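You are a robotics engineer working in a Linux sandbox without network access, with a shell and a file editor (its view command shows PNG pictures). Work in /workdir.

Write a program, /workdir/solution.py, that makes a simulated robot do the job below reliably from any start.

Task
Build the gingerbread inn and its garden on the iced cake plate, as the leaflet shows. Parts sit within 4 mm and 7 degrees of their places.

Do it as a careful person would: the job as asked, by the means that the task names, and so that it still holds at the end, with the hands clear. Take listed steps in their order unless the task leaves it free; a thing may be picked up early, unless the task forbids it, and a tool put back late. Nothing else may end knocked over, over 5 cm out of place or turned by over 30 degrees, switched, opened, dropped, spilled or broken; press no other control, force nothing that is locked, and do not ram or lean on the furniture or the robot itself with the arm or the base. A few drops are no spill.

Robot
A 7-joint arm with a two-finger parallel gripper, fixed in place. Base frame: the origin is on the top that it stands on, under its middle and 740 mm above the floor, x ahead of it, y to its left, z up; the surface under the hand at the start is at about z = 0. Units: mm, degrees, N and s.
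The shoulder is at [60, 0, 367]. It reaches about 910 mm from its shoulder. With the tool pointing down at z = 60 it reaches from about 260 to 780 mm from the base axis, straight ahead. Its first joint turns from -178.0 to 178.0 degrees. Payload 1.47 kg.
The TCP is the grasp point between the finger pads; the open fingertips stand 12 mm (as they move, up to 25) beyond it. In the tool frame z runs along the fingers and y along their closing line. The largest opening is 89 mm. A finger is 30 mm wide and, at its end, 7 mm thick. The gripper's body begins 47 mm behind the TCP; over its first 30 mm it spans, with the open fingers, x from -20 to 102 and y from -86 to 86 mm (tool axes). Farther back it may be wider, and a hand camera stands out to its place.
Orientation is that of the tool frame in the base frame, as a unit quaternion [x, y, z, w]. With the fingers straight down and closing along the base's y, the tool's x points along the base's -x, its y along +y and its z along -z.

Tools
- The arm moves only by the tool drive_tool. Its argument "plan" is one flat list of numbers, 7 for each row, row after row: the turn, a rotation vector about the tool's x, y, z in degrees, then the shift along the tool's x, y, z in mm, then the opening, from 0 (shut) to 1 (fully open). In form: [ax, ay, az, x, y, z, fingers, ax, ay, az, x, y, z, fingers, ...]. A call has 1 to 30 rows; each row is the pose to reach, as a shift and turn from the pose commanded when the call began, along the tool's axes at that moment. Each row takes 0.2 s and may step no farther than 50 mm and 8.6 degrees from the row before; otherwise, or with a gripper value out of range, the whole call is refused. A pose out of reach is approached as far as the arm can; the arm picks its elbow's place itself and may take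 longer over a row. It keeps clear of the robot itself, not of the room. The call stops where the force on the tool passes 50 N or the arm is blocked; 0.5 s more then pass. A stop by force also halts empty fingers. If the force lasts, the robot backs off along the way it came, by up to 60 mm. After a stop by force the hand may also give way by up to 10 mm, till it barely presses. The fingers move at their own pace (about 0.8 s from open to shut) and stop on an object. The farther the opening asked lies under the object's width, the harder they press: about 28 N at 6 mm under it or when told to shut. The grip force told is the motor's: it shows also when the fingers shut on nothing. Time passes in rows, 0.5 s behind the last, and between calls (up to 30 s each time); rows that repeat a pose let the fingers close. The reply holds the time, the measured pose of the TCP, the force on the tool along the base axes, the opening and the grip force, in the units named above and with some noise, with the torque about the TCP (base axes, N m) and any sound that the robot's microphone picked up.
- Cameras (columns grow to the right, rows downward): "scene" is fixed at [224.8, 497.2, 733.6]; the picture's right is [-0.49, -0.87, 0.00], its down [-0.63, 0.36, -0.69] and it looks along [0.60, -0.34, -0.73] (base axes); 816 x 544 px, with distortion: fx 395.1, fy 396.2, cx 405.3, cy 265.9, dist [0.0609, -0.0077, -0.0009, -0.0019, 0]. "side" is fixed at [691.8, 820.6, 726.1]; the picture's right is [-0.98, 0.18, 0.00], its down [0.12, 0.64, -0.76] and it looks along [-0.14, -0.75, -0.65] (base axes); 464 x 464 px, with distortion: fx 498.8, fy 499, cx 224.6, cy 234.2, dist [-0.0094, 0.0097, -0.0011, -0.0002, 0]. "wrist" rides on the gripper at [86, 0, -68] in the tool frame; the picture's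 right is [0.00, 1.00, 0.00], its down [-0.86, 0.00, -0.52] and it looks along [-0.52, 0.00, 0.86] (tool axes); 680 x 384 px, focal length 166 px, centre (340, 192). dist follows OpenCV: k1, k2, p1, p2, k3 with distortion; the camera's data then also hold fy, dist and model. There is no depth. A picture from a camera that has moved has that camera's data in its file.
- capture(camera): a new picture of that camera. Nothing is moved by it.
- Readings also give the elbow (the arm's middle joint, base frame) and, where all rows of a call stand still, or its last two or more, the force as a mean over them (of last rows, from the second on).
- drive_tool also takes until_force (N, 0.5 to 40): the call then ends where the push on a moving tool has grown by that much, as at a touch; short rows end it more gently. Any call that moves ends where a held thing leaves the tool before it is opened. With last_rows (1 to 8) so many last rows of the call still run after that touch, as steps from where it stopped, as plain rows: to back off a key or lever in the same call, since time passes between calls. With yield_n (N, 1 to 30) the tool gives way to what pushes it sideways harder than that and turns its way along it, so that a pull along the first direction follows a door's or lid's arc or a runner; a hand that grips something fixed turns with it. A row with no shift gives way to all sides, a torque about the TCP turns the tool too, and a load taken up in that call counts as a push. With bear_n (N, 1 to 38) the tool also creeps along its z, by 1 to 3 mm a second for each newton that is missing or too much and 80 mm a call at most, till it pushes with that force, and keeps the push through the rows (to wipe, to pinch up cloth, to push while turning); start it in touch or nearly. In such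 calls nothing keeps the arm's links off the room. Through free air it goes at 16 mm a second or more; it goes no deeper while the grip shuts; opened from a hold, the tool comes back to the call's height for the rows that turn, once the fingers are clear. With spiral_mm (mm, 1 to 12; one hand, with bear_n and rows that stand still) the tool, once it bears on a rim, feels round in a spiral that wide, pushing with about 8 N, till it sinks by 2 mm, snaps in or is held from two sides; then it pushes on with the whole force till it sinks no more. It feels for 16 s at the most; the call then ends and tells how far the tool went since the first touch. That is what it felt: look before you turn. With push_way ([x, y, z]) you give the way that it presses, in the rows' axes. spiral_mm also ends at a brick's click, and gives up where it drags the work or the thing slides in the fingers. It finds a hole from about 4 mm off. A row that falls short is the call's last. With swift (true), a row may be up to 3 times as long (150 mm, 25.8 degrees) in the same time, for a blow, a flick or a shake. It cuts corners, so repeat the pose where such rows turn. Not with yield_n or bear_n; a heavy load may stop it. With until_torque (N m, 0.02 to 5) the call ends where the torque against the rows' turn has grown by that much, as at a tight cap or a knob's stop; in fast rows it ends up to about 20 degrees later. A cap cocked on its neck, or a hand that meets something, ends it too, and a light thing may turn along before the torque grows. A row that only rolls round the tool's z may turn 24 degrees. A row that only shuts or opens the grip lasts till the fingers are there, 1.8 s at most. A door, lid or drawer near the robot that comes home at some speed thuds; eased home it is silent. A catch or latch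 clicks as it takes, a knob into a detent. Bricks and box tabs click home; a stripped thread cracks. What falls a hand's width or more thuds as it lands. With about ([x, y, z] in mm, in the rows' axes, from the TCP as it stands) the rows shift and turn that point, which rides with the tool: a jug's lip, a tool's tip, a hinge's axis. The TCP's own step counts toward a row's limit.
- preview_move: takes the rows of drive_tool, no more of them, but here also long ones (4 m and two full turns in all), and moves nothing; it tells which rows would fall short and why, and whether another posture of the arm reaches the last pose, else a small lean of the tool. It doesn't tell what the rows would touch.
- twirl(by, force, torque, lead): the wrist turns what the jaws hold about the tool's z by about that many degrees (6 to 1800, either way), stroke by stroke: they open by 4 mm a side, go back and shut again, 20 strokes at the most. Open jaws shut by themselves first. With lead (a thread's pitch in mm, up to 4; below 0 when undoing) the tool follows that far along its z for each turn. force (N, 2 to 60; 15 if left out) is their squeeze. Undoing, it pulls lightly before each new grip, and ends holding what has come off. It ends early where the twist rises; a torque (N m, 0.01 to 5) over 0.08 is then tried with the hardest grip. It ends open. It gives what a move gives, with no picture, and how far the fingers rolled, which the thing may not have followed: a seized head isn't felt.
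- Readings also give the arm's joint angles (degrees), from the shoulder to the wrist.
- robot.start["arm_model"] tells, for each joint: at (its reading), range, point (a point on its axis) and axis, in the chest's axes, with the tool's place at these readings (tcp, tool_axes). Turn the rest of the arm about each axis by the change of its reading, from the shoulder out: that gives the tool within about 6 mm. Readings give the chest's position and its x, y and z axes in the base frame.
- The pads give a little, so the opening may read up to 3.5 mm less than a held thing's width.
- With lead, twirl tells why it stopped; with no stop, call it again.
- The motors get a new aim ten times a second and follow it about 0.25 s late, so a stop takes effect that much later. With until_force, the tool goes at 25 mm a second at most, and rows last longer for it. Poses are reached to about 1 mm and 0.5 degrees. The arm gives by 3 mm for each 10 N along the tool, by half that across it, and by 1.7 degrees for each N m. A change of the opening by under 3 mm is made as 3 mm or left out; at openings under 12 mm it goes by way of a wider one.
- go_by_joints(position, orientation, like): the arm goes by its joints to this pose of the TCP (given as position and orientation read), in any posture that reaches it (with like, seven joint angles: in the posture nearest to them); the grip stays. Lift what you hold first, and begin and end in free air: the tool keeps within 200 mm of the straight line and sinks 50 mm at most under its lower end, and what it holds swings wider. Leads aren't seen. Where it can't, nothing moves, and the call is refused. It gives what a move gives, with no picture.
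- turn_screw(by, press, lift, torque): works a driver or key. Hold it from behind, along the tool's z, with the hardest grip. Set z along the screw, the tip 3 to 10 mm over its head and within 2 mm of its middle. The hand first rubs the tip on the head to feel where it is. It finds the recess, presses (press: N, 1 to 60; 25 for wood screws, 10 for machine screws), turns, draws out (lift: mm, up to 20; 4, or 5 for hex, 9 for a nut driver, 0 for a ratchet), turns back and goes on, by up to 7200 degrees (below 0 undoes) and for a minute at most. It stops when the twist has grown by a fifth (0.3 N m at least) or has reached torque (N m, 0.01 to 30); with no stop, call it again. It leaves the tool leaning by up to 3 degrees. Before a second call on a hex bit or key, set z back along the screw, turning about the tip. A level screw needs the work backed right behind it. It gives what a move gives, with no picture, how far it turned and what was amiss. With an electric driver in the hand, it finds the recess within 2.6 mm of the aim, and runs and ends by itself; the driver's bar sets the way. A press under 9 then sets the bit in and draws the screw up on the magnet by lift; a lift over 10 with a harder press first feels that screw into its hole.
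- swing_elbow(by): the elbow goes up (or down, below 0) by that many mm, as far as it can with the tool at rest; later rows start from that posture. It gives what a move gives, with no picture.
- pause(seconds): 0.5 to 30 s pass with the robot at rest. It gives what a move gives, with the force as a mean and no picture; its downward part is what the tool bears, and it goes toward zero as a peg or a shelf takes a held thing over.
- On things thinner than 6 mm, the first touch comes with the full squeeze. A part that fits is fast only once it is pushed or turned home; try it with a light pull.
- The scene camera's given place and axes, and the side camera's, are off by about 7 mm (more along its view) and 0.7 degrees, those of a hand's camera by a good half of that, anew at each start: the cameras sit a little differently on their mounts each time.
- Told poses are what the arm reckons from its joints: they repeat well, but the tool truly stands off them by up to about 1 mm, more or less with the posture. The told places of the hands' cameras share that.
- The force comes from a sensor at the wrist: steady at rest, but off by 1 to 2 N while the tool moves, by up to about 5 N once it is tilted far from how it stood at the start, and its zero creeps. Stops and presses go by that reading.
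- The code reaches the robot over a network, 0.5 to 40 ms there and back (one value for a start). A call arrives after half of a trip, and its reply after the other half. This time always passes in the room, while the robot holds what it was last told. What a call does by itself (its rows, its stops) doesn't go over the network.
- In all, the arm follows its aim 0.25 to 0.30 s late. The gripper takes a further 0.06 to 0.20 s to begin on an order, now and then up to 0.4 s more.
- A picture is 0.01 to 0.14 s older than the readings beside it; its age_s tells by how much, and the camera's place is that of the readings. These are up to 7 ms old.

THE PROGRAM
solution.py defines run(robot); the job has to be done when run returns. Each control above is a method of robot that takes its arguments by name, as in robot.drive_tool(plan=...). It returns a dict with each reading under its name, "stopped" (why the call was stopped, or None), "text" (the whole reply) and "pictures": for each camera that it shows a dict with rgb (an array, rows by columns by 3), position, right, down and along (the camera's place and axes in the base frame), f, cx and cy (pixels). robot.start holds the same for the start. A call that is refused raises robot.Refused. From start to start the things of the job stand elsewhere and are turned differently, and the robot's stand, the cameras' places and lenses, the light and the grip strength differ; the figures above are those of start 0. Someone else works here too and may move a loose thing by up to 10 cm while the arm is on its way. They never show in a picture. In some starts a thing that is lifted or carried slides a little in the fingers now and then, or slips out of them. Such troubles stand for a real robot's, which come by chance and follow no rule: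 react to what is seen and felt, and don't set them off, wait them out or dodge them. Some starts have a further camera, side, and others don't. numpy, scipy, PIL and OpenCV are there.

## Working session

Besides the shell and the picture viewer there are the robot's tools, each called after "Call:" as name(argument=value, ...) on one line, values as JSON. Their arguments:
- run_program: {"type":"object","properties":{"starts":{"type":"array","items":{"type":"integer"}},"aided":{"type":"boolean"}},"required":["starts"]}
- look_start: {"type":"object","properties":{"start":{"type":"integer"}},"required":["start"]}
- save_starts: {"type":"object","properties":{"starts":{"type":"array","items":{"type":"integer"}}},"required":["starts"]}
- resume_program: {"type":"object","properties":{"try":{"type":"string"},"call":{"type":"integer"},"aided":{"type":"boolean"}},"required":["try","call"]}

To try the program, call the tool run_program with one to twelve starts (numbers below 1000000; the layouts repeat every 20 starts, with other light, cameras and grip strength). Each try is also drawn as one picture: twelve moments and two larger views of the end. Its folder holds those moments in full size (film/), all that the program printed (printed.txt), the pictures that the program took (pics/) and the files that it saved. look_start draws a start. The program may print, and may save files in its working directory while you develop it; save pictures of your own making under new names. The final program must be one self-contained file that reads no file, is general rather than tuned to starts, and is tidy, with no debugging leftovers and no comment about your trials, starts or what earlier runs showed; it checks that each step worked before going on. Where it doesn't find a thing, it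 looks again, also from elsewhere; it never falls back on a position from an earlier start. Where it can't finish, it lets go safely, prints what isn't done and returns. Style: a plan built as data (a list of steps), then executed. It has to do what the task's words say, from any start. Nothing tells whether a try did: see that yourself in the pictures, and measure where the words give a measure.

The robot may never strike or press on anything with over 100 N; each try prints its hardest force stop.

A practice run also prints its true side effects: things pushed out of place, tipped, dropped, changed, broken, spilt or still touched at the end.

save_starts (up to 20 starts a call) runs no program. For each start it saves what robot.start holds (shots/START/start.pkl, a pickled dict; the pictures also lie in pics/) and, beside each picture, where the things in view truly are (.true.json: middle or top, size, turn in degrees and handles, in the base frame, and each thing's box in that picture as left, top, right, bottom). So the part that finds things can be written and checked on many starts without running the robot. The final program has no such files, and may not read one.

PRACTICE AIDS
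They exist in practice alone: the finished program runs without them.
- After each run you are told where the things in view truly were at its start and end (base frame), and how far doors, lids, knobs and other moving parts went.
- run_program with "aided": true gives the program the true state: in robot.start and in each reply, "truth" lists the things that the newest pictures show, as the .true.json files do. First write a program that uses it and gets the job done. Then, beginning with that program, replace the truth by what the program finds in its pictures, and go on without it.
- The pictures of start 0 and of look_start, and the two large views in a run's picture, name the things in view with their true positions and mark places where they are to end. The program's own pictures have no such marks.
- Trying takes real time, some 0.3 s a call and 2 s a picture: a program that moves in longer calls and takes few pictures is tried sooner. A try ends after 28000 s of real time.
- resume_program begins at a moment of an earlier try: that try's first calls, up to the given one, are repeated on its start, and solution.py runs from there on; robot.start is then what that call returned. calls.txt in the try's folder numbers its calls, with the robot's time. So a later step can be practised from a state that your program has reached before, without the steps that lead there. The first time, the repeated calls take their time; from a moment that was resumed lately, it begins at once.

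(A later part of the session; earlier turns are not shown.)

```bash
cd /workdir && for d in runs/011*; do echo $d; grep -E "MANY|TROUB|Error" $d/log.txt | cut -c19- | sed 's/^14 //' | tr '\n' ';' | sed 's/;\(split\|pointed\)/\n\1/g'; echo; done
```

```text
runs/011_start0
split fir;[7.8] 0.4 0.0 0.0 0.0;[7.6] 2.7 0.5 0.0 0.0 3.6 0.3 0.1;[7.4] 0.0 3.7 0.4 0.1 0.1 4.5 0.1;[7.2] 0.1 0.1 4.2 0.5 0.0 4.9 0.4;[7] 5.2 21.3 1.5 5.6 21.1 1.5 4.8 20.9 1.7;[6.5] 5.2 5.2 5.8 5.7;[6] 22.0 8.3 8.3;[5] 17.3X
pointed fir;[7.8] 3.3 1.3 0.3 0.0;[7.6] 0.1 0.1 2.7 0.7 0.1 0.1 0.2;[7.4] 3.9 1.1 0.0 0.1 0.0 0.0 3.3;[7.2] 1.3 0.1 0.1 0.0 3.9 1.5 0.2;[7] 4.1 1.3 20.7 4.4 1.1 18.6 2.2 1.1 20.0;[6.5] 3.8 6.1 20.3X
split fir;[7] 5.1 26.4X
pointed fir;[7] 4.3 1.0 20.2 3.5 1.0 19.8 4.4 1.6 19.4;[6.5] 3.9 5.9 20.9 3.9;[6] 6.1 6.5 6.5;[5] 21.3 22.2X;
runs/011_start14
split fir;[7.8] 0.2 0.1 0.0 0.1;[7.6] 2.4 0.2 0.1 0.0 3.7 0.5 0.0;[7.4] 0.1 4.1 0.3 0.0 0.0 3.0 0.5;[7.2] 0.1 5.2 0.6 0.2 5.1 0.4 0.0;[7] 5.0 29.1X
pointed fir;[7.8] 1.5 0.7 0.8 0.1;[7.6] 0.0 3.3 0.7 0.5 0.1 0.0 0.1;[7.4] 3.1 0.7 0.2 0.0 0.0 3.6 0.9;[7.2] 0.5 0.0 0.1 3.8 2.0 0.1 0.1;[7] 4.2 1.5 15.9X
split fir;[7] 21.0 1.4 5.1 21.6 21.2 2.0 5.0 21.5 1.1;[6.5] 5.0 5.4 5.3 5.9;[6] 5.5 5.9 6.0;[5] 27.2X
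pointed fir;[7] 4.3 1.1 19.7X;
runs/011_start3
split fir;[7.8] 0.1 0.1 0.1 0.0;[7.6] 2.1 0.3 0.0 0.0 3.4 0.2 0.1;[7.4] 0.1 3.9 0.3 0.0 0.0 3.9 0.4;[7.2] 0.1 4.8 0.1 0.1 4.4 0.2 0.0;[7] 5.0 26.0X
pointed fir;[7.8] 0.1 1.1 0.1 0.0;[7.6] 0.1 0.1 2.8 0.2 0.3 0.0 0.1;[7.4] 3.8 0.8 0.1 0.0 0.0 0.2 3.3;[7.2] 1.0 0.1 0.1 0.1 4.1 0.9 0.1;[7] 3.9 1.3 20.4 3.1 20.2 3.9 1.4 20.3 3.4;[6.5] 13.4X
split fir;[7] 1.5 4.9 21.4 21.3 2.6 5.6 19.7 4.8 20.8;[6.5] 21.5 21.8 21.3 21.6;[6] 7.5 6.2 6.0;[5] 21.9 6.8 22.0 7.3;[4] 10.8 11.7 11.6;[3] 13.8 13.8;[2] 17.5 17.4;[1] 27.6X
pointed fir;[7] 19.8 4.2 0.9 19.8 3.5 0.4 19.1 3.9 1.2;[6.5] 4.8 20.0 3.8 21.8X;
runs/011_start8
split fir;[7.8] 0.5 0.1 0.0 0.1;[7.6] 1.2 0.0 0.0 2.9 0.0 0.0 0.0;[7.4] 2.4 0.0 0.0 3.4 0.6 0.1 3.3;[7.2] 0.1 0.1 3.2 0.1 0.0 3.3 0.2;[7] 3.6 15.7 11.7 16.5 16.3 16.1 15.8 16.0 15.8;[6.5] 4.8 4.0 4.2 4.1;[6] 4.6 4.0 4.0;[5] 8.2 5.8 16.1 6.4;[4] 8.2 8.3 8.8;[3] 11.8 12.6;[2] 12.8 12.3;[1] 20.5X
pointed fir;[7.8] 0.0 0.1 0.0 0.5;[7.6] 0.0 0.0 0.1 1.9 0.6 0.2 0.0;[7.4] 3.0 0.7 0.1 0.1 2.7 0.3 0.0;[7.2] 3.1 0.9 0.0 0.1 2.5 0.8 0.1;[7] 3.3 0.7 4.0 0.5 3.3 1.0 2.5 0.8 3.8;[6.5] 4.1 4.9 3.9 4.5;[6] 4.7 4.8 4.3;[5] 16.2 6.6 16.7 6.1;[4] 9.0 9.7 9.2;[3] 16.5 9.9;[2] 13.2 17.5;[1] 20.7X
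split fir;[7] 3.1 3.6 16.0 15.7 15.9 16.0 16.2 16.3 16.3;[6.5] 5.0 4.5 4.4 4.1;[6] 4.4 3.7 4.1;[5] 16.8 6.2 17.0 6.2;[4] 8.7 8.3 8.1;[3] 12.2 12.5;[2] 12.9 12.4;[1] 20.7;[0] 21.2
pointed fir;[7] 1.6 15.7 2.7 0.6 3.5 1.2 3.9 0.3 3.4;[6.5] 4.2 4.5 15.0 3.1;[6] 4.3 4.1 4.4;[5] 16.1 6.1 16.3 6.5;[4] 8.3 9.4 9.6;[3] 17.6 10.6;[2] 13.0 16.5;[1] 21.5X;
```

```bash
cd /workdir && ls && wc -l src/*.py && cat mk.sh && cat src/a_geo.py src/b_kit.py
```

```text
P.json
__pycache__
ba.py
cal2.pkl
cal_002_start3.pkl
cal_003_start8.pkl
dbg.py
dev.py
fitkit.py
lay.py
load.py
mfit.py
mk.sh
pics
plan_all.txt
rp.py
runs
shots
solution.py
src
src_old
start0
t.py
t2.py
t3.py
t4.py
v
x1.py
x2.py
x3.py
xbase.py
  128 src/a_geo.py
  165 src/b_kit.py
  338 src/c_vis.py
  229 src/d_plan.py
   69 src/e_arm.py
  184 src/f_job.py
 1113 total
#!/bin/bash
cd /workdir
if [ "$1" = final ]; then cat src/*.py > solution.py; else cat src/*.py dbg.py > solution.py; fi
python3 -m py_compile solution.py && wc -l solution.py
import collections
import functools
import itertools
import re

import cv2
import numpy as np
from scipy.spatial.transform import Rotation

# ---------------------------------------------------------------- poses

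inv = np.linalg.inv
norm = np.linalg.norm
UP = np.array([0.0, 0.0, 1.0])


def shift(x=0.0, y=0.0, z=0.0):
    T = np.eye(4)
    T[:3, 3] = x, y, z
    return T


def turn(axis, degrees):
    i, j = {"x": (1, 2), "y": (2, 0), "z": (0, 1)}[axis]
    c, s = np.cos(np.radians(degrees)), np.sin(np.radians(degrees))
    T = np.eye(4)
    T[i, i], T[i, j], T[j, i], T[j, j] = c, -s, s, c
    return T


def from_six(v):
    """Pose from a rotation vector in degrees and a shift."""
    T = shift(*v[3:6])
    T[:3, :3] = cv2.Rodrigues(np.radians(np.asarray(v[:3], float)))[0]
    return T


def to_six(T):
    return np.r_[np.degrees(Rotation.from_matrix(T[:3, :3]).as_rotvec()), T[:3, 3]]


def apply(T, points):
    return np.asarray(points, float) @ T[:3, :3].T + T[:3, 3]


def apart(A, B):
    """Distance (mm) and angle (degrees) between two poses."""
    v = to_six(inv(A) @ B)
    return norm(v[3:]), norm(v[:3])


def blend(A, B, share):
    return A @ from_six(to_six(inv(A) @ B) * share)


def heading(v):
    return np.degrees(np.arctan2(v[1], v[0]))


def wrap(degrees):
    return (degrees + 180.0) % 360.0 - 180.0


# ---------------------------------------------------------------- solids


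class Shape:
    """A closed solid with flat faces, wound anticlockwise as seen from outside."""

    def __init__(self, points, faces):
        self.points = np.array(points, float)
        self.faces = [np.array(f) for f in faces]
        normals = [np.cross(p, np.roll(p, -1, 0)).sum(0) for p in (self.points[f] for f in self.faces)]
        self.normals = np.array([n / max(norm(n), 1e-9) for n in normals])
        self.anchors = np.array([self.points[f[0]] for f in self.faces])
        owner = {(f[i - 1], f[i]): k for k, f in enumerate(self.faces) for i in range(len(f))}
        self.edges = np.array([(a, b, k, owner[b, a]) for (a, b), k in owner.items() if a < b])
        self.creased = (self.normals[self.edges[:, 2]] * self.normals[self.edges[:, 3]]).sum(1) < 0.85


def slab(outline, y0, y1):
    """An outline in x and z, drawn out from y0 to y1."""
    o = np.array(outline, float)
    if (o[:, 0] * np.roll(o[:, 1], -1) - o[:, 1] * np.roll(o[:, 0], -1)).sum() < 0:
        o = o[::-1]
    n = len(o)
    points = [(x, y, z) for y in (y0, y1) for x, z in o]
    sides = [(i, n + i, n + (i + 1) % n, (i + 1) % n) for i in range(n)]
    return Shape(points, [range(n), range(2 * n - 1, n - 1, -1)] + sides)


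def box(x0, x1, y0, y1, z0, z1):
    return slab([(x0, z0), (x1, z0), (x1, z1), (x0, z1)], y0, y1)


def lathe(profile, n=20):
    """A profile of radii and heights, turned about z."""
    a = np.arange(n) * 2 * np.pi / n
    points = [(r * np.cos(t), r * np.sin(t), z) for r, z in profile for t in a]
    last = (len(profile) - 1) * n
    sides = [(k + i, k + (i + 1) % n, k + n + (i + 1) % n, k + n + i) for k in range(0, last, n) for i in range(n)]
    return Shape(points, [range(n - 1, -1, -1), range(last, last + n)] + sides)


def mirrored(half):
    return list(half) + [(-x, z) for x, z in reversed(half) if x > 0]


class Frame:
    """A pose that may ride on another one."""

    def __init__(self, local, parent=None):
        self.local, self.parent = local, parent

    @property
    def pose(self):
        return self.local if self.parent is None else self.parent.pose @ self.local

    def put(self, pose, parent):
        self.local, self.parent = inv(parent.pose) @ pose, parent


class Body(Frame):
    """A solid at a pose, and what it is made of."""

    def __init__(self, name, shape, stuff, parent, local=np.eye(4)):
        super().__init__(local, parent)
        self.name, self.shape, self.stuff = name, shape, stuff


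# ---------------------------------------------------------------- the kit
# The work frame lies on the table under the middle of the serving board's plate: x along the board
# from the house panels to the firs, y toward the leaflet, z up. A part's own frame has its origin
# under the middle of its foot, z up and y through its thickness.

BOARD_TOP, ICING_TOP = 14.0, 30.0
FIR_SIDE = [(30, 0), (30, 11), (18.4, 30.5), (24.5, 30.5), (13.6, 53.5), (18.7, 53.5), (10.4, 76)]
OUTLINES = {
    "wall": mirrored([(65, 0), (65, 60), (51.5, 60), (50, 57), (50, 29.5), (40, 29.5), (40, 57), (38.5, 60)]),
    "gable": mirrored([(48.5, 0), (50, 3), (50, 30.5), (60, 30.5), (60, 3), (61.5, 0), (75, 0), (75, 48.3),
                       (88.8, 64.5), (82.2, 70), (75.2, 61.4), (0, 125)]),
    "roof": mirrored([(62.5, 0), (62.5, 96)]),
    "split fir": mirrored(FIR_SIDE + [(6.5, 76), (5, 73), (5, 37.5)]),
    "pointed fir": mirrored([(5, 38), (5, 3), (6.5, 0)] + FIR_SIDE + [(0, 92)]),
    "fence": mirrored([(40, 0), (40, 28), (32, 36), (24, 28), (16, 36), (8, 28), (0, 36)]),
    "sign": mirrored([(12, 0), (12, 11), (5.2, 21.5), (5.2, 35.5), (21, 35.5), (21, 61)]),
}
PROFILES = {
    "gumdrop": [(9, 0), (9, 11), (8.1, 15.4), (5.8, 19), (2.7, 20.9)],
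    "stick": [(4.5, 0), (4.5, 60)],
    "ridge": [(5, -57), (5, 57)],
}
SHAPES = {kind: slab(outline, -4, 4) for kind, outline in OUTLINES.items()}
SHAPES.update({kind: lathe(profile) for kind, profile in PROFILES.items()})
SHAPES["ridge"] = Shape(apply(turn("y", 90), SHAPES["ridge"].points), SHAPES["ridge"].faces)
WIDTHS = dict(dict.fromkeys(OUTLINES, 8.0), gumdrop=18.0, stick=9.0, ridge=10.0)
ROUND = ("gumdrop", "stick")

# What the kit holds: kind, stuff, half the length of its holder on the board, and the holders' places.
CONTENTS = [
    ("wall", "biscuit", 30, [(-280, -166), (-280, -114)]),
    ("roof", "biscuit", 30, [(-280, -62), (-280, -10)]),
    ("gable", "biscuit", 30, [(-280, 42), (-280, 94)]),
    ("split fir", "fir", 20, [(225, 42), (325, 42)]),
    ("pointed fir", "fir", 25, [(225, 94), (325, 94)]),
    ("fence", "biscuit", 30, [(235, -62), (235, -10)]),
    ("sign", "biscuit", 12, [(335, -24)]),
    ("stick", "mint", 0, [(85, -170), (140, -170)]),
    ("ridge", "mint", 0, [(285, -155)]),
    ("gumdrop", "yellow", 0, [(-135, -170)]),
    ("gumdrop", "orange", 0, [(-80, -170)]),
    ("gumdrop", "red", 0, [(-25, -170)]),
    ("gumdrop", "purple", 0, [(30, -170)]),
]

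HOUSE_Y, EAVE_X, EAVE_Z, PITCH, RIDGE_Z = 35.5, 75.2, 91.4, 40.2, 158.7


def on_plate(x, y, yaw=0.0):
    return shift(x, y, ICING_TOP) @ turn("z", yaw)


def on_slope(side):
    """Where a roof lies on the gables, its foot against their lips."""
    return (shift(0, HOUSE_Y, 0) @ turn("z", 90 - 90 * side) @ shift(EAVE_X, 0, EAVE_Z)
            @ turn("y", PITCH - 90) @ shift(4, 0, 0) @ turn("z", 90))


# The leaflet's steps in their order: number, kind, stuff and the places on the plate.
LEAFLET = [
    (2, "wall", "biscuit", [on_plate(55, HOUSE_Y, 90), on_plate(-55, HOUSE_Y, 90)]),
    (3, "gable", "biscuit", [on_plate(0, HOUSE_Y + 45), on_plate(0, HOUSE_Y - 45)]),
    (4, "roof", "biscuit", [on_slope(1), on_slope(-1)]),
    (5, "ridge", "mint", [shift(0, HOUSE_Y, RIDGE_Z) @ turn("z", 90)]),
    (6, "split fir", "fir", [on_plate(-122, 45.5, 90), on_plate(122, 45.5, 90)]),
    (7, "pointed fir", "fir", [on_plate(-122, 45.5), on_plate(122, 45.5)]),
    (8, "gumdrop", "orange", [on_plate(87.5, -57.5)]),
    (8, "gumdrop", "purple", [on_plate(35, -57.5)]),
    (8, "gumdrop", "yellow", [on_plate(-35, -57.5)]),
    (8, "gumdrop", "red", [on_plate(-87.5, -57.5)]),
    (9, "sign", "biscuit", [on_plate(128, -39.5)]),
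    (10, "fence", "biscuit", [on_plate(-95, -95.5), on_plate(95, -95.5)]),
    (11, "stick", "mint", [on_plate(-28, -95.5), on_plate(28, -95.5)]),
]


def plate_solids(plate):
    """The plate with its path and the icing rails, stops and rings that take the parts."""
    solids = [Body("drum", box(-160, 160, -112, 112, BOARD_TOP, 28), "other", plate),
              Body("plate", box(-159, 159, -111, 111, 28, ICING_TOP), "icing", plate),
              Body("path", box(-13, 13, -111, -15.6, ICING_TOP, ICING_TOP + 0.3), "path", plate)]

    def rails(T, gap, thick, high, start, end):
        shape = slab([(gap, 0), (gap + thick, 0), (gap + thick, high), (gap + 2, high), (gap, high - 2.8)], start, end)
        solids.extend(Body("rail", shape, "icing", plate, T @ turn("z", a)) for a in (0, 180))

    def seat(T, spans, half):
        for start, end in spans:
            rails(T @ turn("z", 90), 4.7, 5.3, 8.7, start, end)
        rails(T, half + 1.1, 4.6, 7.7, -5.7, 5.7)

    ring = lathe([(13.4, 0), (13.4, 5), (11.1, 5), (9.6, 3), (9.6, 0.1)])
    socket = lathe([(9.6, 0), (9.6, 13.2), (7.2, 13.2), (5, 9.2), (5, 0.1)])
    for _, kind, _, places in LEAFLET:
        for T in places:
            if kind in ("gumdrop", "stick"):
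                solids.append(Body("rail", ring if kind == "gumdrop" else socket, "icing", plate, T))
            spans = {"wall": [(-32.5, 32.5)], "split fir": [(12.4, 27.7), (-27.7, -12.4)],
                     "fence": [(-29.7, 29.7)], "sign": [(-9.8, 9.8)]}.get(kind)
            if spans:
                seat(T, spans, max(x for x, z in OUTLINES[kind] if z == 0))
    return solids


def board_solids(board):
    """The table, the board and the holders on it."""
    solids = [Body("table", box(-430, 430, -235, 135, -5, 0), "wood", board),
              Body("board", box(-390, 390, -210, 119.5, 0, BOARD_TOP), "board", board)]
    for kind, _, half, places in CONTENTS:
        for x, y in places:
            T = shift(x, y, BOARD_TOP)
            shapes = []
            if half:
                shapes = [box(-half, half, 6, 10.7, 0, 12), box(-half, half, -10.7, -6, 0, 12)]
            elif kind == "stick":
                shapes = [lathe([(9.5, 0), (9.5, 12)])]
            elif kind == "ridge":
                shapes = [box(a - 4, a + 4, b, b + 5, 0, 16) for a in (-35, 35) for b in (-10.5, 5.5)]
            solids += [Body("holder", shape, "board", board, T) for shape in shapes]
    return solids


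class Part(Body):
    """A piece of the kit. It rides on the board, the hand or the plate; home is where the kit keeps it."""

    def __init__(self, kind, stuff, board, home):
        super().__init__(stuff + " gumdrop" if kind == "gumdrop" else kind, SHAPES[kind], stuff, board, home)
        self.kind, self.home, self.width = kind, home, WIDTHS[kind]


def kit_parts(board):
    return [Part(kind, stuff, board, shift(x, y, 29.5 if kind == "ridge" else BOARD_TOP))
            for kind, stuff, _, places in CONTENTS for x, y in places]


# ---------------------------------------------------------------- the hand

OPEN = 88.9
MOUNT = shift(85.92, -0.44, -68.35) @ turn("y", -31.14) @ turn("z", 90)


def fingertip(opening):
    """How far the fingertips stand beyond the TCP; they swing on links."""
    return np.sqrt(55.0 ** 2 - (opening / 2 - 10) ** 2) - 30.3


def hand_boxes(opening):
    """The hand as boxes in the tool frame: x, y and z limits, and the room that each should keep."""
    y, tip = opening / 2, fingertip(opening)
    finger = [(-15, 15, y, y + 6.3, tip - 40, tip, 1.0), (-10, 10, y, y + 12.4, tip - 40, tip - 12, 1.5),
              (-15, 15, y, y + 17, tip - 54, tip - 39, 3.0), (-13, 13, y, y + 32, tip - 70, tip - 52, 3.0)]
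    boxes = finger + [(x0, x1, -y1, -y0, z0, z1, room) for x0, x1, y0, y1, z0, z1, room in finger]
    return np.array(boxes + [(-20, 20, -62, 62, -80, -45, 5), (-40, 40, -62, 62, -150, -77, 6),
                             (20, 104, -23, 23, -105, -52, 6), (-48, 48, -48, 48, -290, -150, 12)], float)


def hand_solids(hand, opening):
    """The hand as its own camera sees it."""
    y, tip = opening / 2, fingertip(opening)
    shapes = [("finger", box(-15, 15, y, y + 6, tip - 38, tip)), ("other", box(-10, 10, y + 3, y + 13.5, tip - 40, tip - 10.5)),
              ("other", box(-16, 17, y - 0.5, y + 45, -70, tip - 36))]
    return ([Body("hand", shape, stuff, hand, turn("z", a)) for a in (0, 180) for stuff, shape in shapes]
            + [Body("hand", box(-20, 17, -80, 80, -80, -41), "other", hand)])
```

```bash
cd /workdir && cat src/c_vis.py
```

```text
# ---------------------------------------------------------------- pictures

# Each stuff's colour as log(red / green), log(blue / green) and a scaled log of its brightness.
COLOURS = {
    "board": (-0.38, -0.03, 0.0), "icing": (0.03, -0.08, 0.3), "wood": (0.24, -0.45, 0.25),
    "path": (0.36, -0.72, 0.1), "biscuit": (0.66, -0.68, -0.1), "fir": (-0.55, -0.8, -0.1),
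    "mint": (0.1, -0.12, 0.3), "red": (1.4, 0.0, 0.0), "yellow": (0.2, -1.6, 0.15),
    "purple": (0.6, 0.85, -0.05), "orange": (0.8, -1.0, 0.1), "finger": (0.03, -0.08, -0.45),
    "other": (0.1, -0.15, 0.2),
}
STUFFS = list(COLOURS)
PALETTE = np.array([COLOURS[s] for s in STUFFS])


def tints(rgb):
    log = np.log(np.maximum(rgb, 0) + 8.0)
    return np.stack([log[..., 0] - log[..., 1], log[..., 2] - log[..., 1], 0.1 * log.sum(-1) - 1.4], -1)


class View:
    """A picture with its camera. A hand camera sits on a mount, which rides on the tool as it then stood."""

    def __init__(self, picture, mount=None, opening=OPEN):
        self.rgb = np.asarray(picture["rgb"], np.float32)[..., :3]
        self.size = self.rgb.shape[1::-1]
        self.focal = np.array([picture["f"], picture.get("fy", picture["f"])], float)
        self.centre = np.array([picture["cx"], picture["cy"]], float) - 0.5
        self.dist = np.array(picture["dist"], float) if picture.get("dist") is not None else None
        told = shift(*picture["position"])
        told[:3, :3] = Rotation.from_matrix(np.array([picture[k] for k in ("right", "down", "along")]).T).as_matrix()
        self.carrier = Frame(told @ inv(MOUNT) if mount else told)
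        self.mount = mount or Frame(np.eye(4))
        self.hand = hand_solids(self.carrier, opening) if mount else []
        grid = np.dstack(np.meshgrid(np.arange(self.size[0]), np.arange(self.size[1]))).astype(np.float32)
        self.rays = ((grid - self.centre) / self.focal).astype(np.float32)
        if self.dist is not None:
            goal = self.rays.copy()
            for _ in range(6):
                self.rays += goal - self.bend(self.rays)

    @property
    def pose(self):
        """The camera's frame: right, down and along."""
        return self.carrier.pose @ self.mount.pose

    def bend(self, q):
        k1, k2, p1, p2, k3 = self.dist
        x, y = q[..., 0], q[..., 1]
        r2 = np.minimum(x * x + y * y, 2.5)
        gain = 1 + r2 * (k1 + r2 * (k2 + r2 * k3))
        return np.stack([x * gain + 2 * p1 * x * y + p2 * (r2 + 2 * x * x),
                         y * gain + p1 * (r2 + 2 * y * y) + 2 * p2 * x * y], -1)

    def pixels(self, points):
        """Pixels of points given in the camera's frame."""
        q = points[..., :2] / np.maximum(points[..., 2:], 1e-3)
        return (q if self.dist is None else self.bend(q)) * self.focal + self.centre

    def project(self, points):
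        return self.pixels(apply(inv(self.pose), points))

    def inside(self, uv, margin=1):
        return ((uv >= margin) & (uv <= np.array(self.size) - 1 - margin)).all(-1)

    def sample(self, uv, image=None):
        flat = uv.reshape(-1, uv.shape[-2], 2).astype(np.float32)
        image = self.rgb if image is None else image
        out = cv2.remap(image, flat, None, cv2.INTER_LINEAR, borderMode=cv2.BORDER_REPLICATE)
        return out.reshape(uv.shape[:-1] + image.shape[2:])

    def clip(self, polygon):
        """The part of a polygon (camera's frame) that lies in the picture's pyramid."""
        wide, high = 1.05 * np.array(self.size) / 2 / self.focal + 0.05
        for plane in ((1, 0, wide), (-1, 0, wide), (0, 1, high), (0, -1, high)):
            side = polygon @ plane
            if (side > 0).all():
                continue
            kept = []
            for i in range(len(polygon)):
                if side[i - 1] * side[i] < 0:
                    kept.append(polygon[i - 1] + (polygon[i] - polygon[i - 1]) * side[i - 1] / (side[i - 1] - side[i]))
                if side[i] > 0:
                    kept.append(polygon[i])
            if len(kept) < 3:
                return None
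            polygon = np.array(kept)
        return polygon

    def draw(self, bodies):
        """For each pixel the number of the body that shows there (or -1), and 1 / depth."""
        label = np.full(self.size[::-1], -1, np.int16)
        near = np.zeros(self.size[::-1], np.float32)
        back = inv(self.pose)
        for number, body in enumerate(bodies):
            T, shape = back @ body.pose, body.shape
            points = apply(T, shape.points)
            uv = self.pixels(points)
            seen = self.inside(uv, -10) & (points[:, 2] > 1)
            if not seen.any() and (points[:, 2].max() < 1 or np.ptp(shape.points, axis=0).max() < 70):
                continue
            normals = shape.normals @ T[:3, :3].T
            reach = (normals * apply(T, shape.anchors)).sum(1)
            for k in np.flatnonzero(reach < -1e-3):
                face = shape.faces[k]
                corners = uv[face]
                if not seen[face].all() or (self.dist is not None and np.ptp(corners, axis=0).max() > 120):
                    polygon = self.clip(points[face])
                    if polygon is None:
                        continue
                    polygon = np.linspace(polygon, np.roll(polygon, -1, 0), 6, False, axis=1).reshape(-1, 3)
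                    corners = self.pixels(polygon)
                x0, y0 = np.maximum(corners.min(0).astype(int), 0)
                x1, y1 = np.minimum(corners.max(0).astype(int) + 2, self.size)
                if x1 <= x0 or y1 <= y0:
                    continue
                mask = np.zeros((y1 - y0, x1 - x0), np.uint8)
                cv2.fillPoly(mask, [np.rint((corners - (x0, y0)) * 16).astype(np.int32)], 1, cv2.LINE_8, 4)
                n = normals[k] / reach[k]
                depth = np.minimum(self.rays[y0:y1, x0:x1] @ n[:2].astype(np.float32) + n[2],
                                   1 / max(points[face, 2].min(), 1))
                front = (mask > 0) & (depth > near[y0:y1, x0:x1])
                near[y0:y1, x0:x1][front] = depth[front]
                label[y0:y1, x0:x1][front] = number
        return label, near


def lookup(image, uv):
    x = np.clip(np.rint(uv[..., 0]).astype(int), 0, image.shape[1] - 1)
    y = np.clip(np.rint(uv[..., 1]).astype(int), 0, image.shape[0] - 1)
    return image[y, x]


class Edges:
    """Points on a body's visible edges in one view, each with the edge that the picture shows near it."""

    def __init__(self, view, bodies, number, drawn, reach, creases=False, spacing=3.0):
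        self.view, self.body = view, bodies[number]
        self.expected = 0
        if self.lay_out(bodies, number, drawn, creases, spacing):
            self.search(reach)
        else:
            self.points, self.seen, self.out, self.plain = np.zeros((0, 3)), np.zeros((0, 2)), np.zeros((0, 2)), np.zeros(0, bool)

    def lay_out(self, bodies, number, drawn, creases, spacing):
        view, shape = self.view, self.body.shape
        label, near = drawn
        T = inv(view.pose) @ self.body.pose
        eye = inv(T)[:3, 3]
        facing = (shape.normals * (eye - shape.anchors)).sum(1) > 0
        left, right = facing[shape.edges[:, 2]], facing[shape.edges[:, 3]]
        chosen = (left != right) | (left & right & shape.creased & creases)
        edges, rim, left = shape.edges[chosen], (left != right)[chosen], left[chosen]
        ends = np.where(left[:, None], edges[:, :2], edges[:, 1::-1])
        a, b = shape.points[ends[:, 0]], shape.points[ends[:, 1]]
        pa, pb = apply(T, a), apply(T, b)
        length = np.minimum(norm(view.pixels(pa) - view.pixels(pb), axis=1), 500)
        counts = (length / spacing + 0.7).astype(int)
        which = np.repeat(np.arange(len(edges)), counts)
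        if not len(which):
            return False
        share = (np.arange(len(which)) - (np.cumsum(counts) - counts)[which] + 0.5) / counts[which]
        seen = pa[which] + (pb - pa)[which] * share[:, None]
        uv = view.pixels(seen)
        along = view.pixels(seen + 1e-3 * (pb - pa)[which]) - uv
        along /= np.maximum(norm(along, axis=1), 1e-9)[:, None]
        out = np.c_[-along[:, 1], along[:, 0]]
        keep = view.inside(uv, 5) & (seen[:, 2] > 15)
        keep &= (lookup(label, uv - 1.5 * out) == number) & (lookup(label, uv - 0.4 * out) == number)
        beyond = lookup(label, uv + 2 * out)
        farthest = np.minimum(lookup(near, uv + 1.5 * out), lookup(near, uv))
        keep &= farthest * (0.975 * seen[:, 2] - 1) < 1
        stuffs = np.array([STUFFS.index(b.stuff) for b in bodies] + [-1])
        keep &= (stuffs[beyond] == stuffs[lookup(label, uv + 3.2 * out)]) & (beyond >= 0)
        keep &= stuffs[beyond] != STUFFS.index("other")
        self.step = PALETTE[stuffs[beyond]] - PALETTE[stuffs[number]]
        self.plain = norm(self.step, axis=1) < 0.2
        keep &= np.where(self.plain, creases, rim[which])
        self.points = (a[which] + (b - a)[which] * share[:, None])[keep]
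        self.uv, self.out, self.step, self.plain = uv[keep], out[keep], self.step[keep], self.plain[keep]
        self.expected = int((~self.plain).sum())
        return keep.any()

    def search(self, reach):
        """Finds the colour step by its hue, then places it to a fraction of a pixel by its steepest rise."""
        view, rows = self.view, np.arange(len(self.points))
        along = self.out[:, ::-1] * (1, -1)

        def profiles(middle, offsets):
            line = middle[:, None] + offsets[:, None] * self.out[:, None]
            return sum(view.sample(line + k * along[:, None]) for k in (-1, 0, 1)) / 3

        offsets = np.arange(-reach - 1.5, reach + 1.6, 0.5)
        tint = tints(profiles(self.uv, offsets))
        change = tint[:, 6:] - tint[:, :-6]
        size = np.maximum(norm(self.step, axis=1), 0.2)[:, None]
        rise = (change * self.step[:, None]).sum(-1) / size
        astray = np.sqrt(np.maximum((change ** 2).sum(-1) - rise ** 2, 0))
        score = (np.minimum(rise, 1.3 * size) - 0.4 * astray) / size
        best = np.argmax(score * (1 - 0.3 * (offsets[3:-3] / reach) ** 2), 1)
        found = self.plain | (score[rows, best] > 0.3)
        middle = self.uv + np.where(self.plain, 0, offsets[3:-3][best])[:, None] * self.out

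        offsets = np.arange(-2.5, 2.51, 0.25)
        line = profiles(middle, offsets)
        contrast = line[:, -4:].mean(1) - line[:, :4].mean(1)
        size = np.maximum(norm(contrast, axis=1), 1e-6)
        level = (line * contrast[:, None]).sum(-1) / size[:, None]
        slope = level[:, 4:] - level[:, :-4]
        peak = 2 + np.argmax(slope[:, 2:-2], 1)
        top = slope[rows, peak]
        weight = np.maximum(slope - 0.4 * top[:, None], 0) * (abs(np.arange(slope.shape[1]) - peak[:, None]) <= 4)
        place = (weight * offsets[2:-2]).sum(1) / np.maximum(weight.sum(1), 1e-6)
        found &= top > np.where(self.plain, 9, 5)
        self.seen = (middle + place[:, None] * self.out)[found]
        for name in ("points", "out", "plain"):
            setattr(self, name, getattr(self, name)[found])


class Marks:
    """The edge points of several bodies in one view, taken together in the frame that they ride on."""

    def __init__(self, view, frame, edges):
        self.view, self.frame = view, frame
        self.points = np.vstack([apply(inv(frame.pose) @ e.body.pose, e.points) for e in edges])
        self.seen, self.out, self.plain = (np.concatenate([getattr(e, k) for e in edges]) for k in ("seen", "out", "plain"))
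        self.expected = sum(e.expected for e in edges)

    def misfit(self):
        """Pixels from each edge point to the edge seen."""
        uv = self.view.pixels(apply(inv(self.view.pose) @ self.frame.pose, self.points))
        return ((uv - self.seen) * self.out).sum(1)

    def hits(self):
        return int((abs(self.misfit()[~self.plain]) < 1.2).sum())


def solve(misfit, spread, start, tolerance, rounds=3):
    """Robust least squares. misfit(x) is in pixels; spread is how far each x is expected to lie from 0."""
    x = np.array(start, float)
    for _ in range(rounds):
        r = misfit(x)
        J = np.array([(misfit(x + 1e-3 * e) - r) / 1e-3 for e in np.eye(len(x))]).T
        dx = np.zeros(len(x))
        for _ in range(8):
            w = 1 / (1 + ((r + J @ dx) / tolerance) ** 2) ** 2 / (1.5 * tolerance) ** 2
            H = J.T @ (J * w[:, None]) + np.diag(spread ** -2)
            dx = -np.linalg.solve(H, J.T @ (w * r) + x / spread ** 2)
        x += dx
        if abs(dx).max() < 0.05:
            break
    return x


def adjust(views, bodies, loose, reaches):
    """Moves the loose frames, each within its six spreads, till the bodies on them cover their edges in the
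    views. reaches are the search widths of the rounds, in pixels. Gives each frame's edge points found
    and expected."""
    frames, spread = list(loose), np.concatenate(list(loose.values())).astype(float)
    starts = [f.local for f in frames]

    def settle(x):
        for n, frame in enumerate(frames):
            frame.local = starts[n] @ from_six(x[6 * n:6 * n + 6])

    def misfit(x):
        settle(x)
        return np.concatenate([m.misfit() for m in marks] + [np.zeros(1)])

    x = np.zeros(len(spread))
    for reach in reaches:
        marks = []
        for view in views:
            shown = bodies + view.hand
            drawn = view.draw(shown)
            found = collections.defaultdict(list)
            for number in np.unique(drawn[0][drawn[0] >= 0]):
                body = shown[number]
                frame = body if isinstance(body, Part) else body.parent
                if frame in loose and body.name not in ("table", "hand") and body.stuff != "other":
                    found[frame].append(Edges(view, shown, number, drawn, reach, creases=reach <= 2))
            marks += [Marks(view, frame, edges) for frame, edges in found.items()]
        x = solve(misfit, spread, x, max(0.7, reach / 3))
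        settle(x)
    return {f: (sum(m.hits() for m in marks if m.frame is f), sum(m.expected for m in marks if m.frame is f))
            for f in frames}


def likeness(tint, stuff, width=0.16):
    return np.exp(-0.5 * (norm(tint - PALETTE[STUFFS.index(stuff)], axis=-1) / width) ** 2)


def map_of(views, grid, mark):
    """Lays the views over a grid of points; mark turns tints into values. Gives their mean and where it holds."""
    total, count = 0.0, 0.0
    for view in views:
        points = apply(inv(view.pose), grid)
        uv = view.pixels(points)
        seen = view.inside(uv) & (points[..., 2] > 0.3 * norm(points, axis=-1))
        if view.hand:
            seen &= lookup(view.draw(view.hand)[0], uv) < 0
        total = total + mark(tints(view.sample(uv, cv2.GaussianBlur(view.rgb, (0, 0), 1.0)))) * seen
        count = count + seen
    return (total / np.maximum(count, 1)).astype(np.float32), count > 0


def best_match(values, corner, step, pattern, radius, yaws):
    """Slides and turns pattern(x, y) over a map. Gives the best score (1 at most) and the pose in the plane."""
    half = int(radius / step) + 1
    x, y = np.meshgrid(*[np.arange(-half, half + 1) * step] * 2)
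    padded = cv2.copyMakeBorder(values, half, half, half, half, cv2.BORDER_CONSTANT)
    best = (-np.inf, None)
    for yaw in yaws:
        c, s = np.cos(np.radians(yaw)), np.sin(np.radians(yaw))
        template = pattern(c * x + s * y, c * y - s * x).astype(np.float32)
        _, score, _, (i, j) = cv2.minMaxLoc(cv2.matchTemplate(padded, template, cv2.TM_CCORR))
        if score / abs(template).sum() > best[0]:
            best = (score / abs(template).sum(), shift(corner[0] + i * step, corner[1] + j * step) @ turn("z", yaw))
    return best


def find_board(views):
    """The teal board with the white plate in it, anywhere on the table: a score and its pose."""
    step = 6.0
    x, y = np.meshgrid(np.arange(-500, 1100, step), np.arange(-1000, 1000, step))

    def teal(tint):
        return 2.0 * ((tint[..., 0] < -0.12) & (abs(tint[..., 1]) < 0.4)) - 1

    def pattern(x, y):
        def on(x1, y0, y1):
            return (abs(x) < x1) & (y > y0) & (y < y1)
        return np.select([on(160, -112, 112), on(390, -210, 119.5), on(430, -250, 160)], [-1, 1, -1], 0)

    values = map_of(views, np.dstack([x, y, np.full(x.shape, BOARD_TOP + 4)]), teal)[0]
    yaw = heading(best_match(values, (x.min(), y.min()), step, pattern, 500, range(0, 360, 6))[1][:, 0])
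    return best_match(values, (x.min(), y.min()), step, pattern, 500, yaw + np.arange(-5, 5.1, 1))
```

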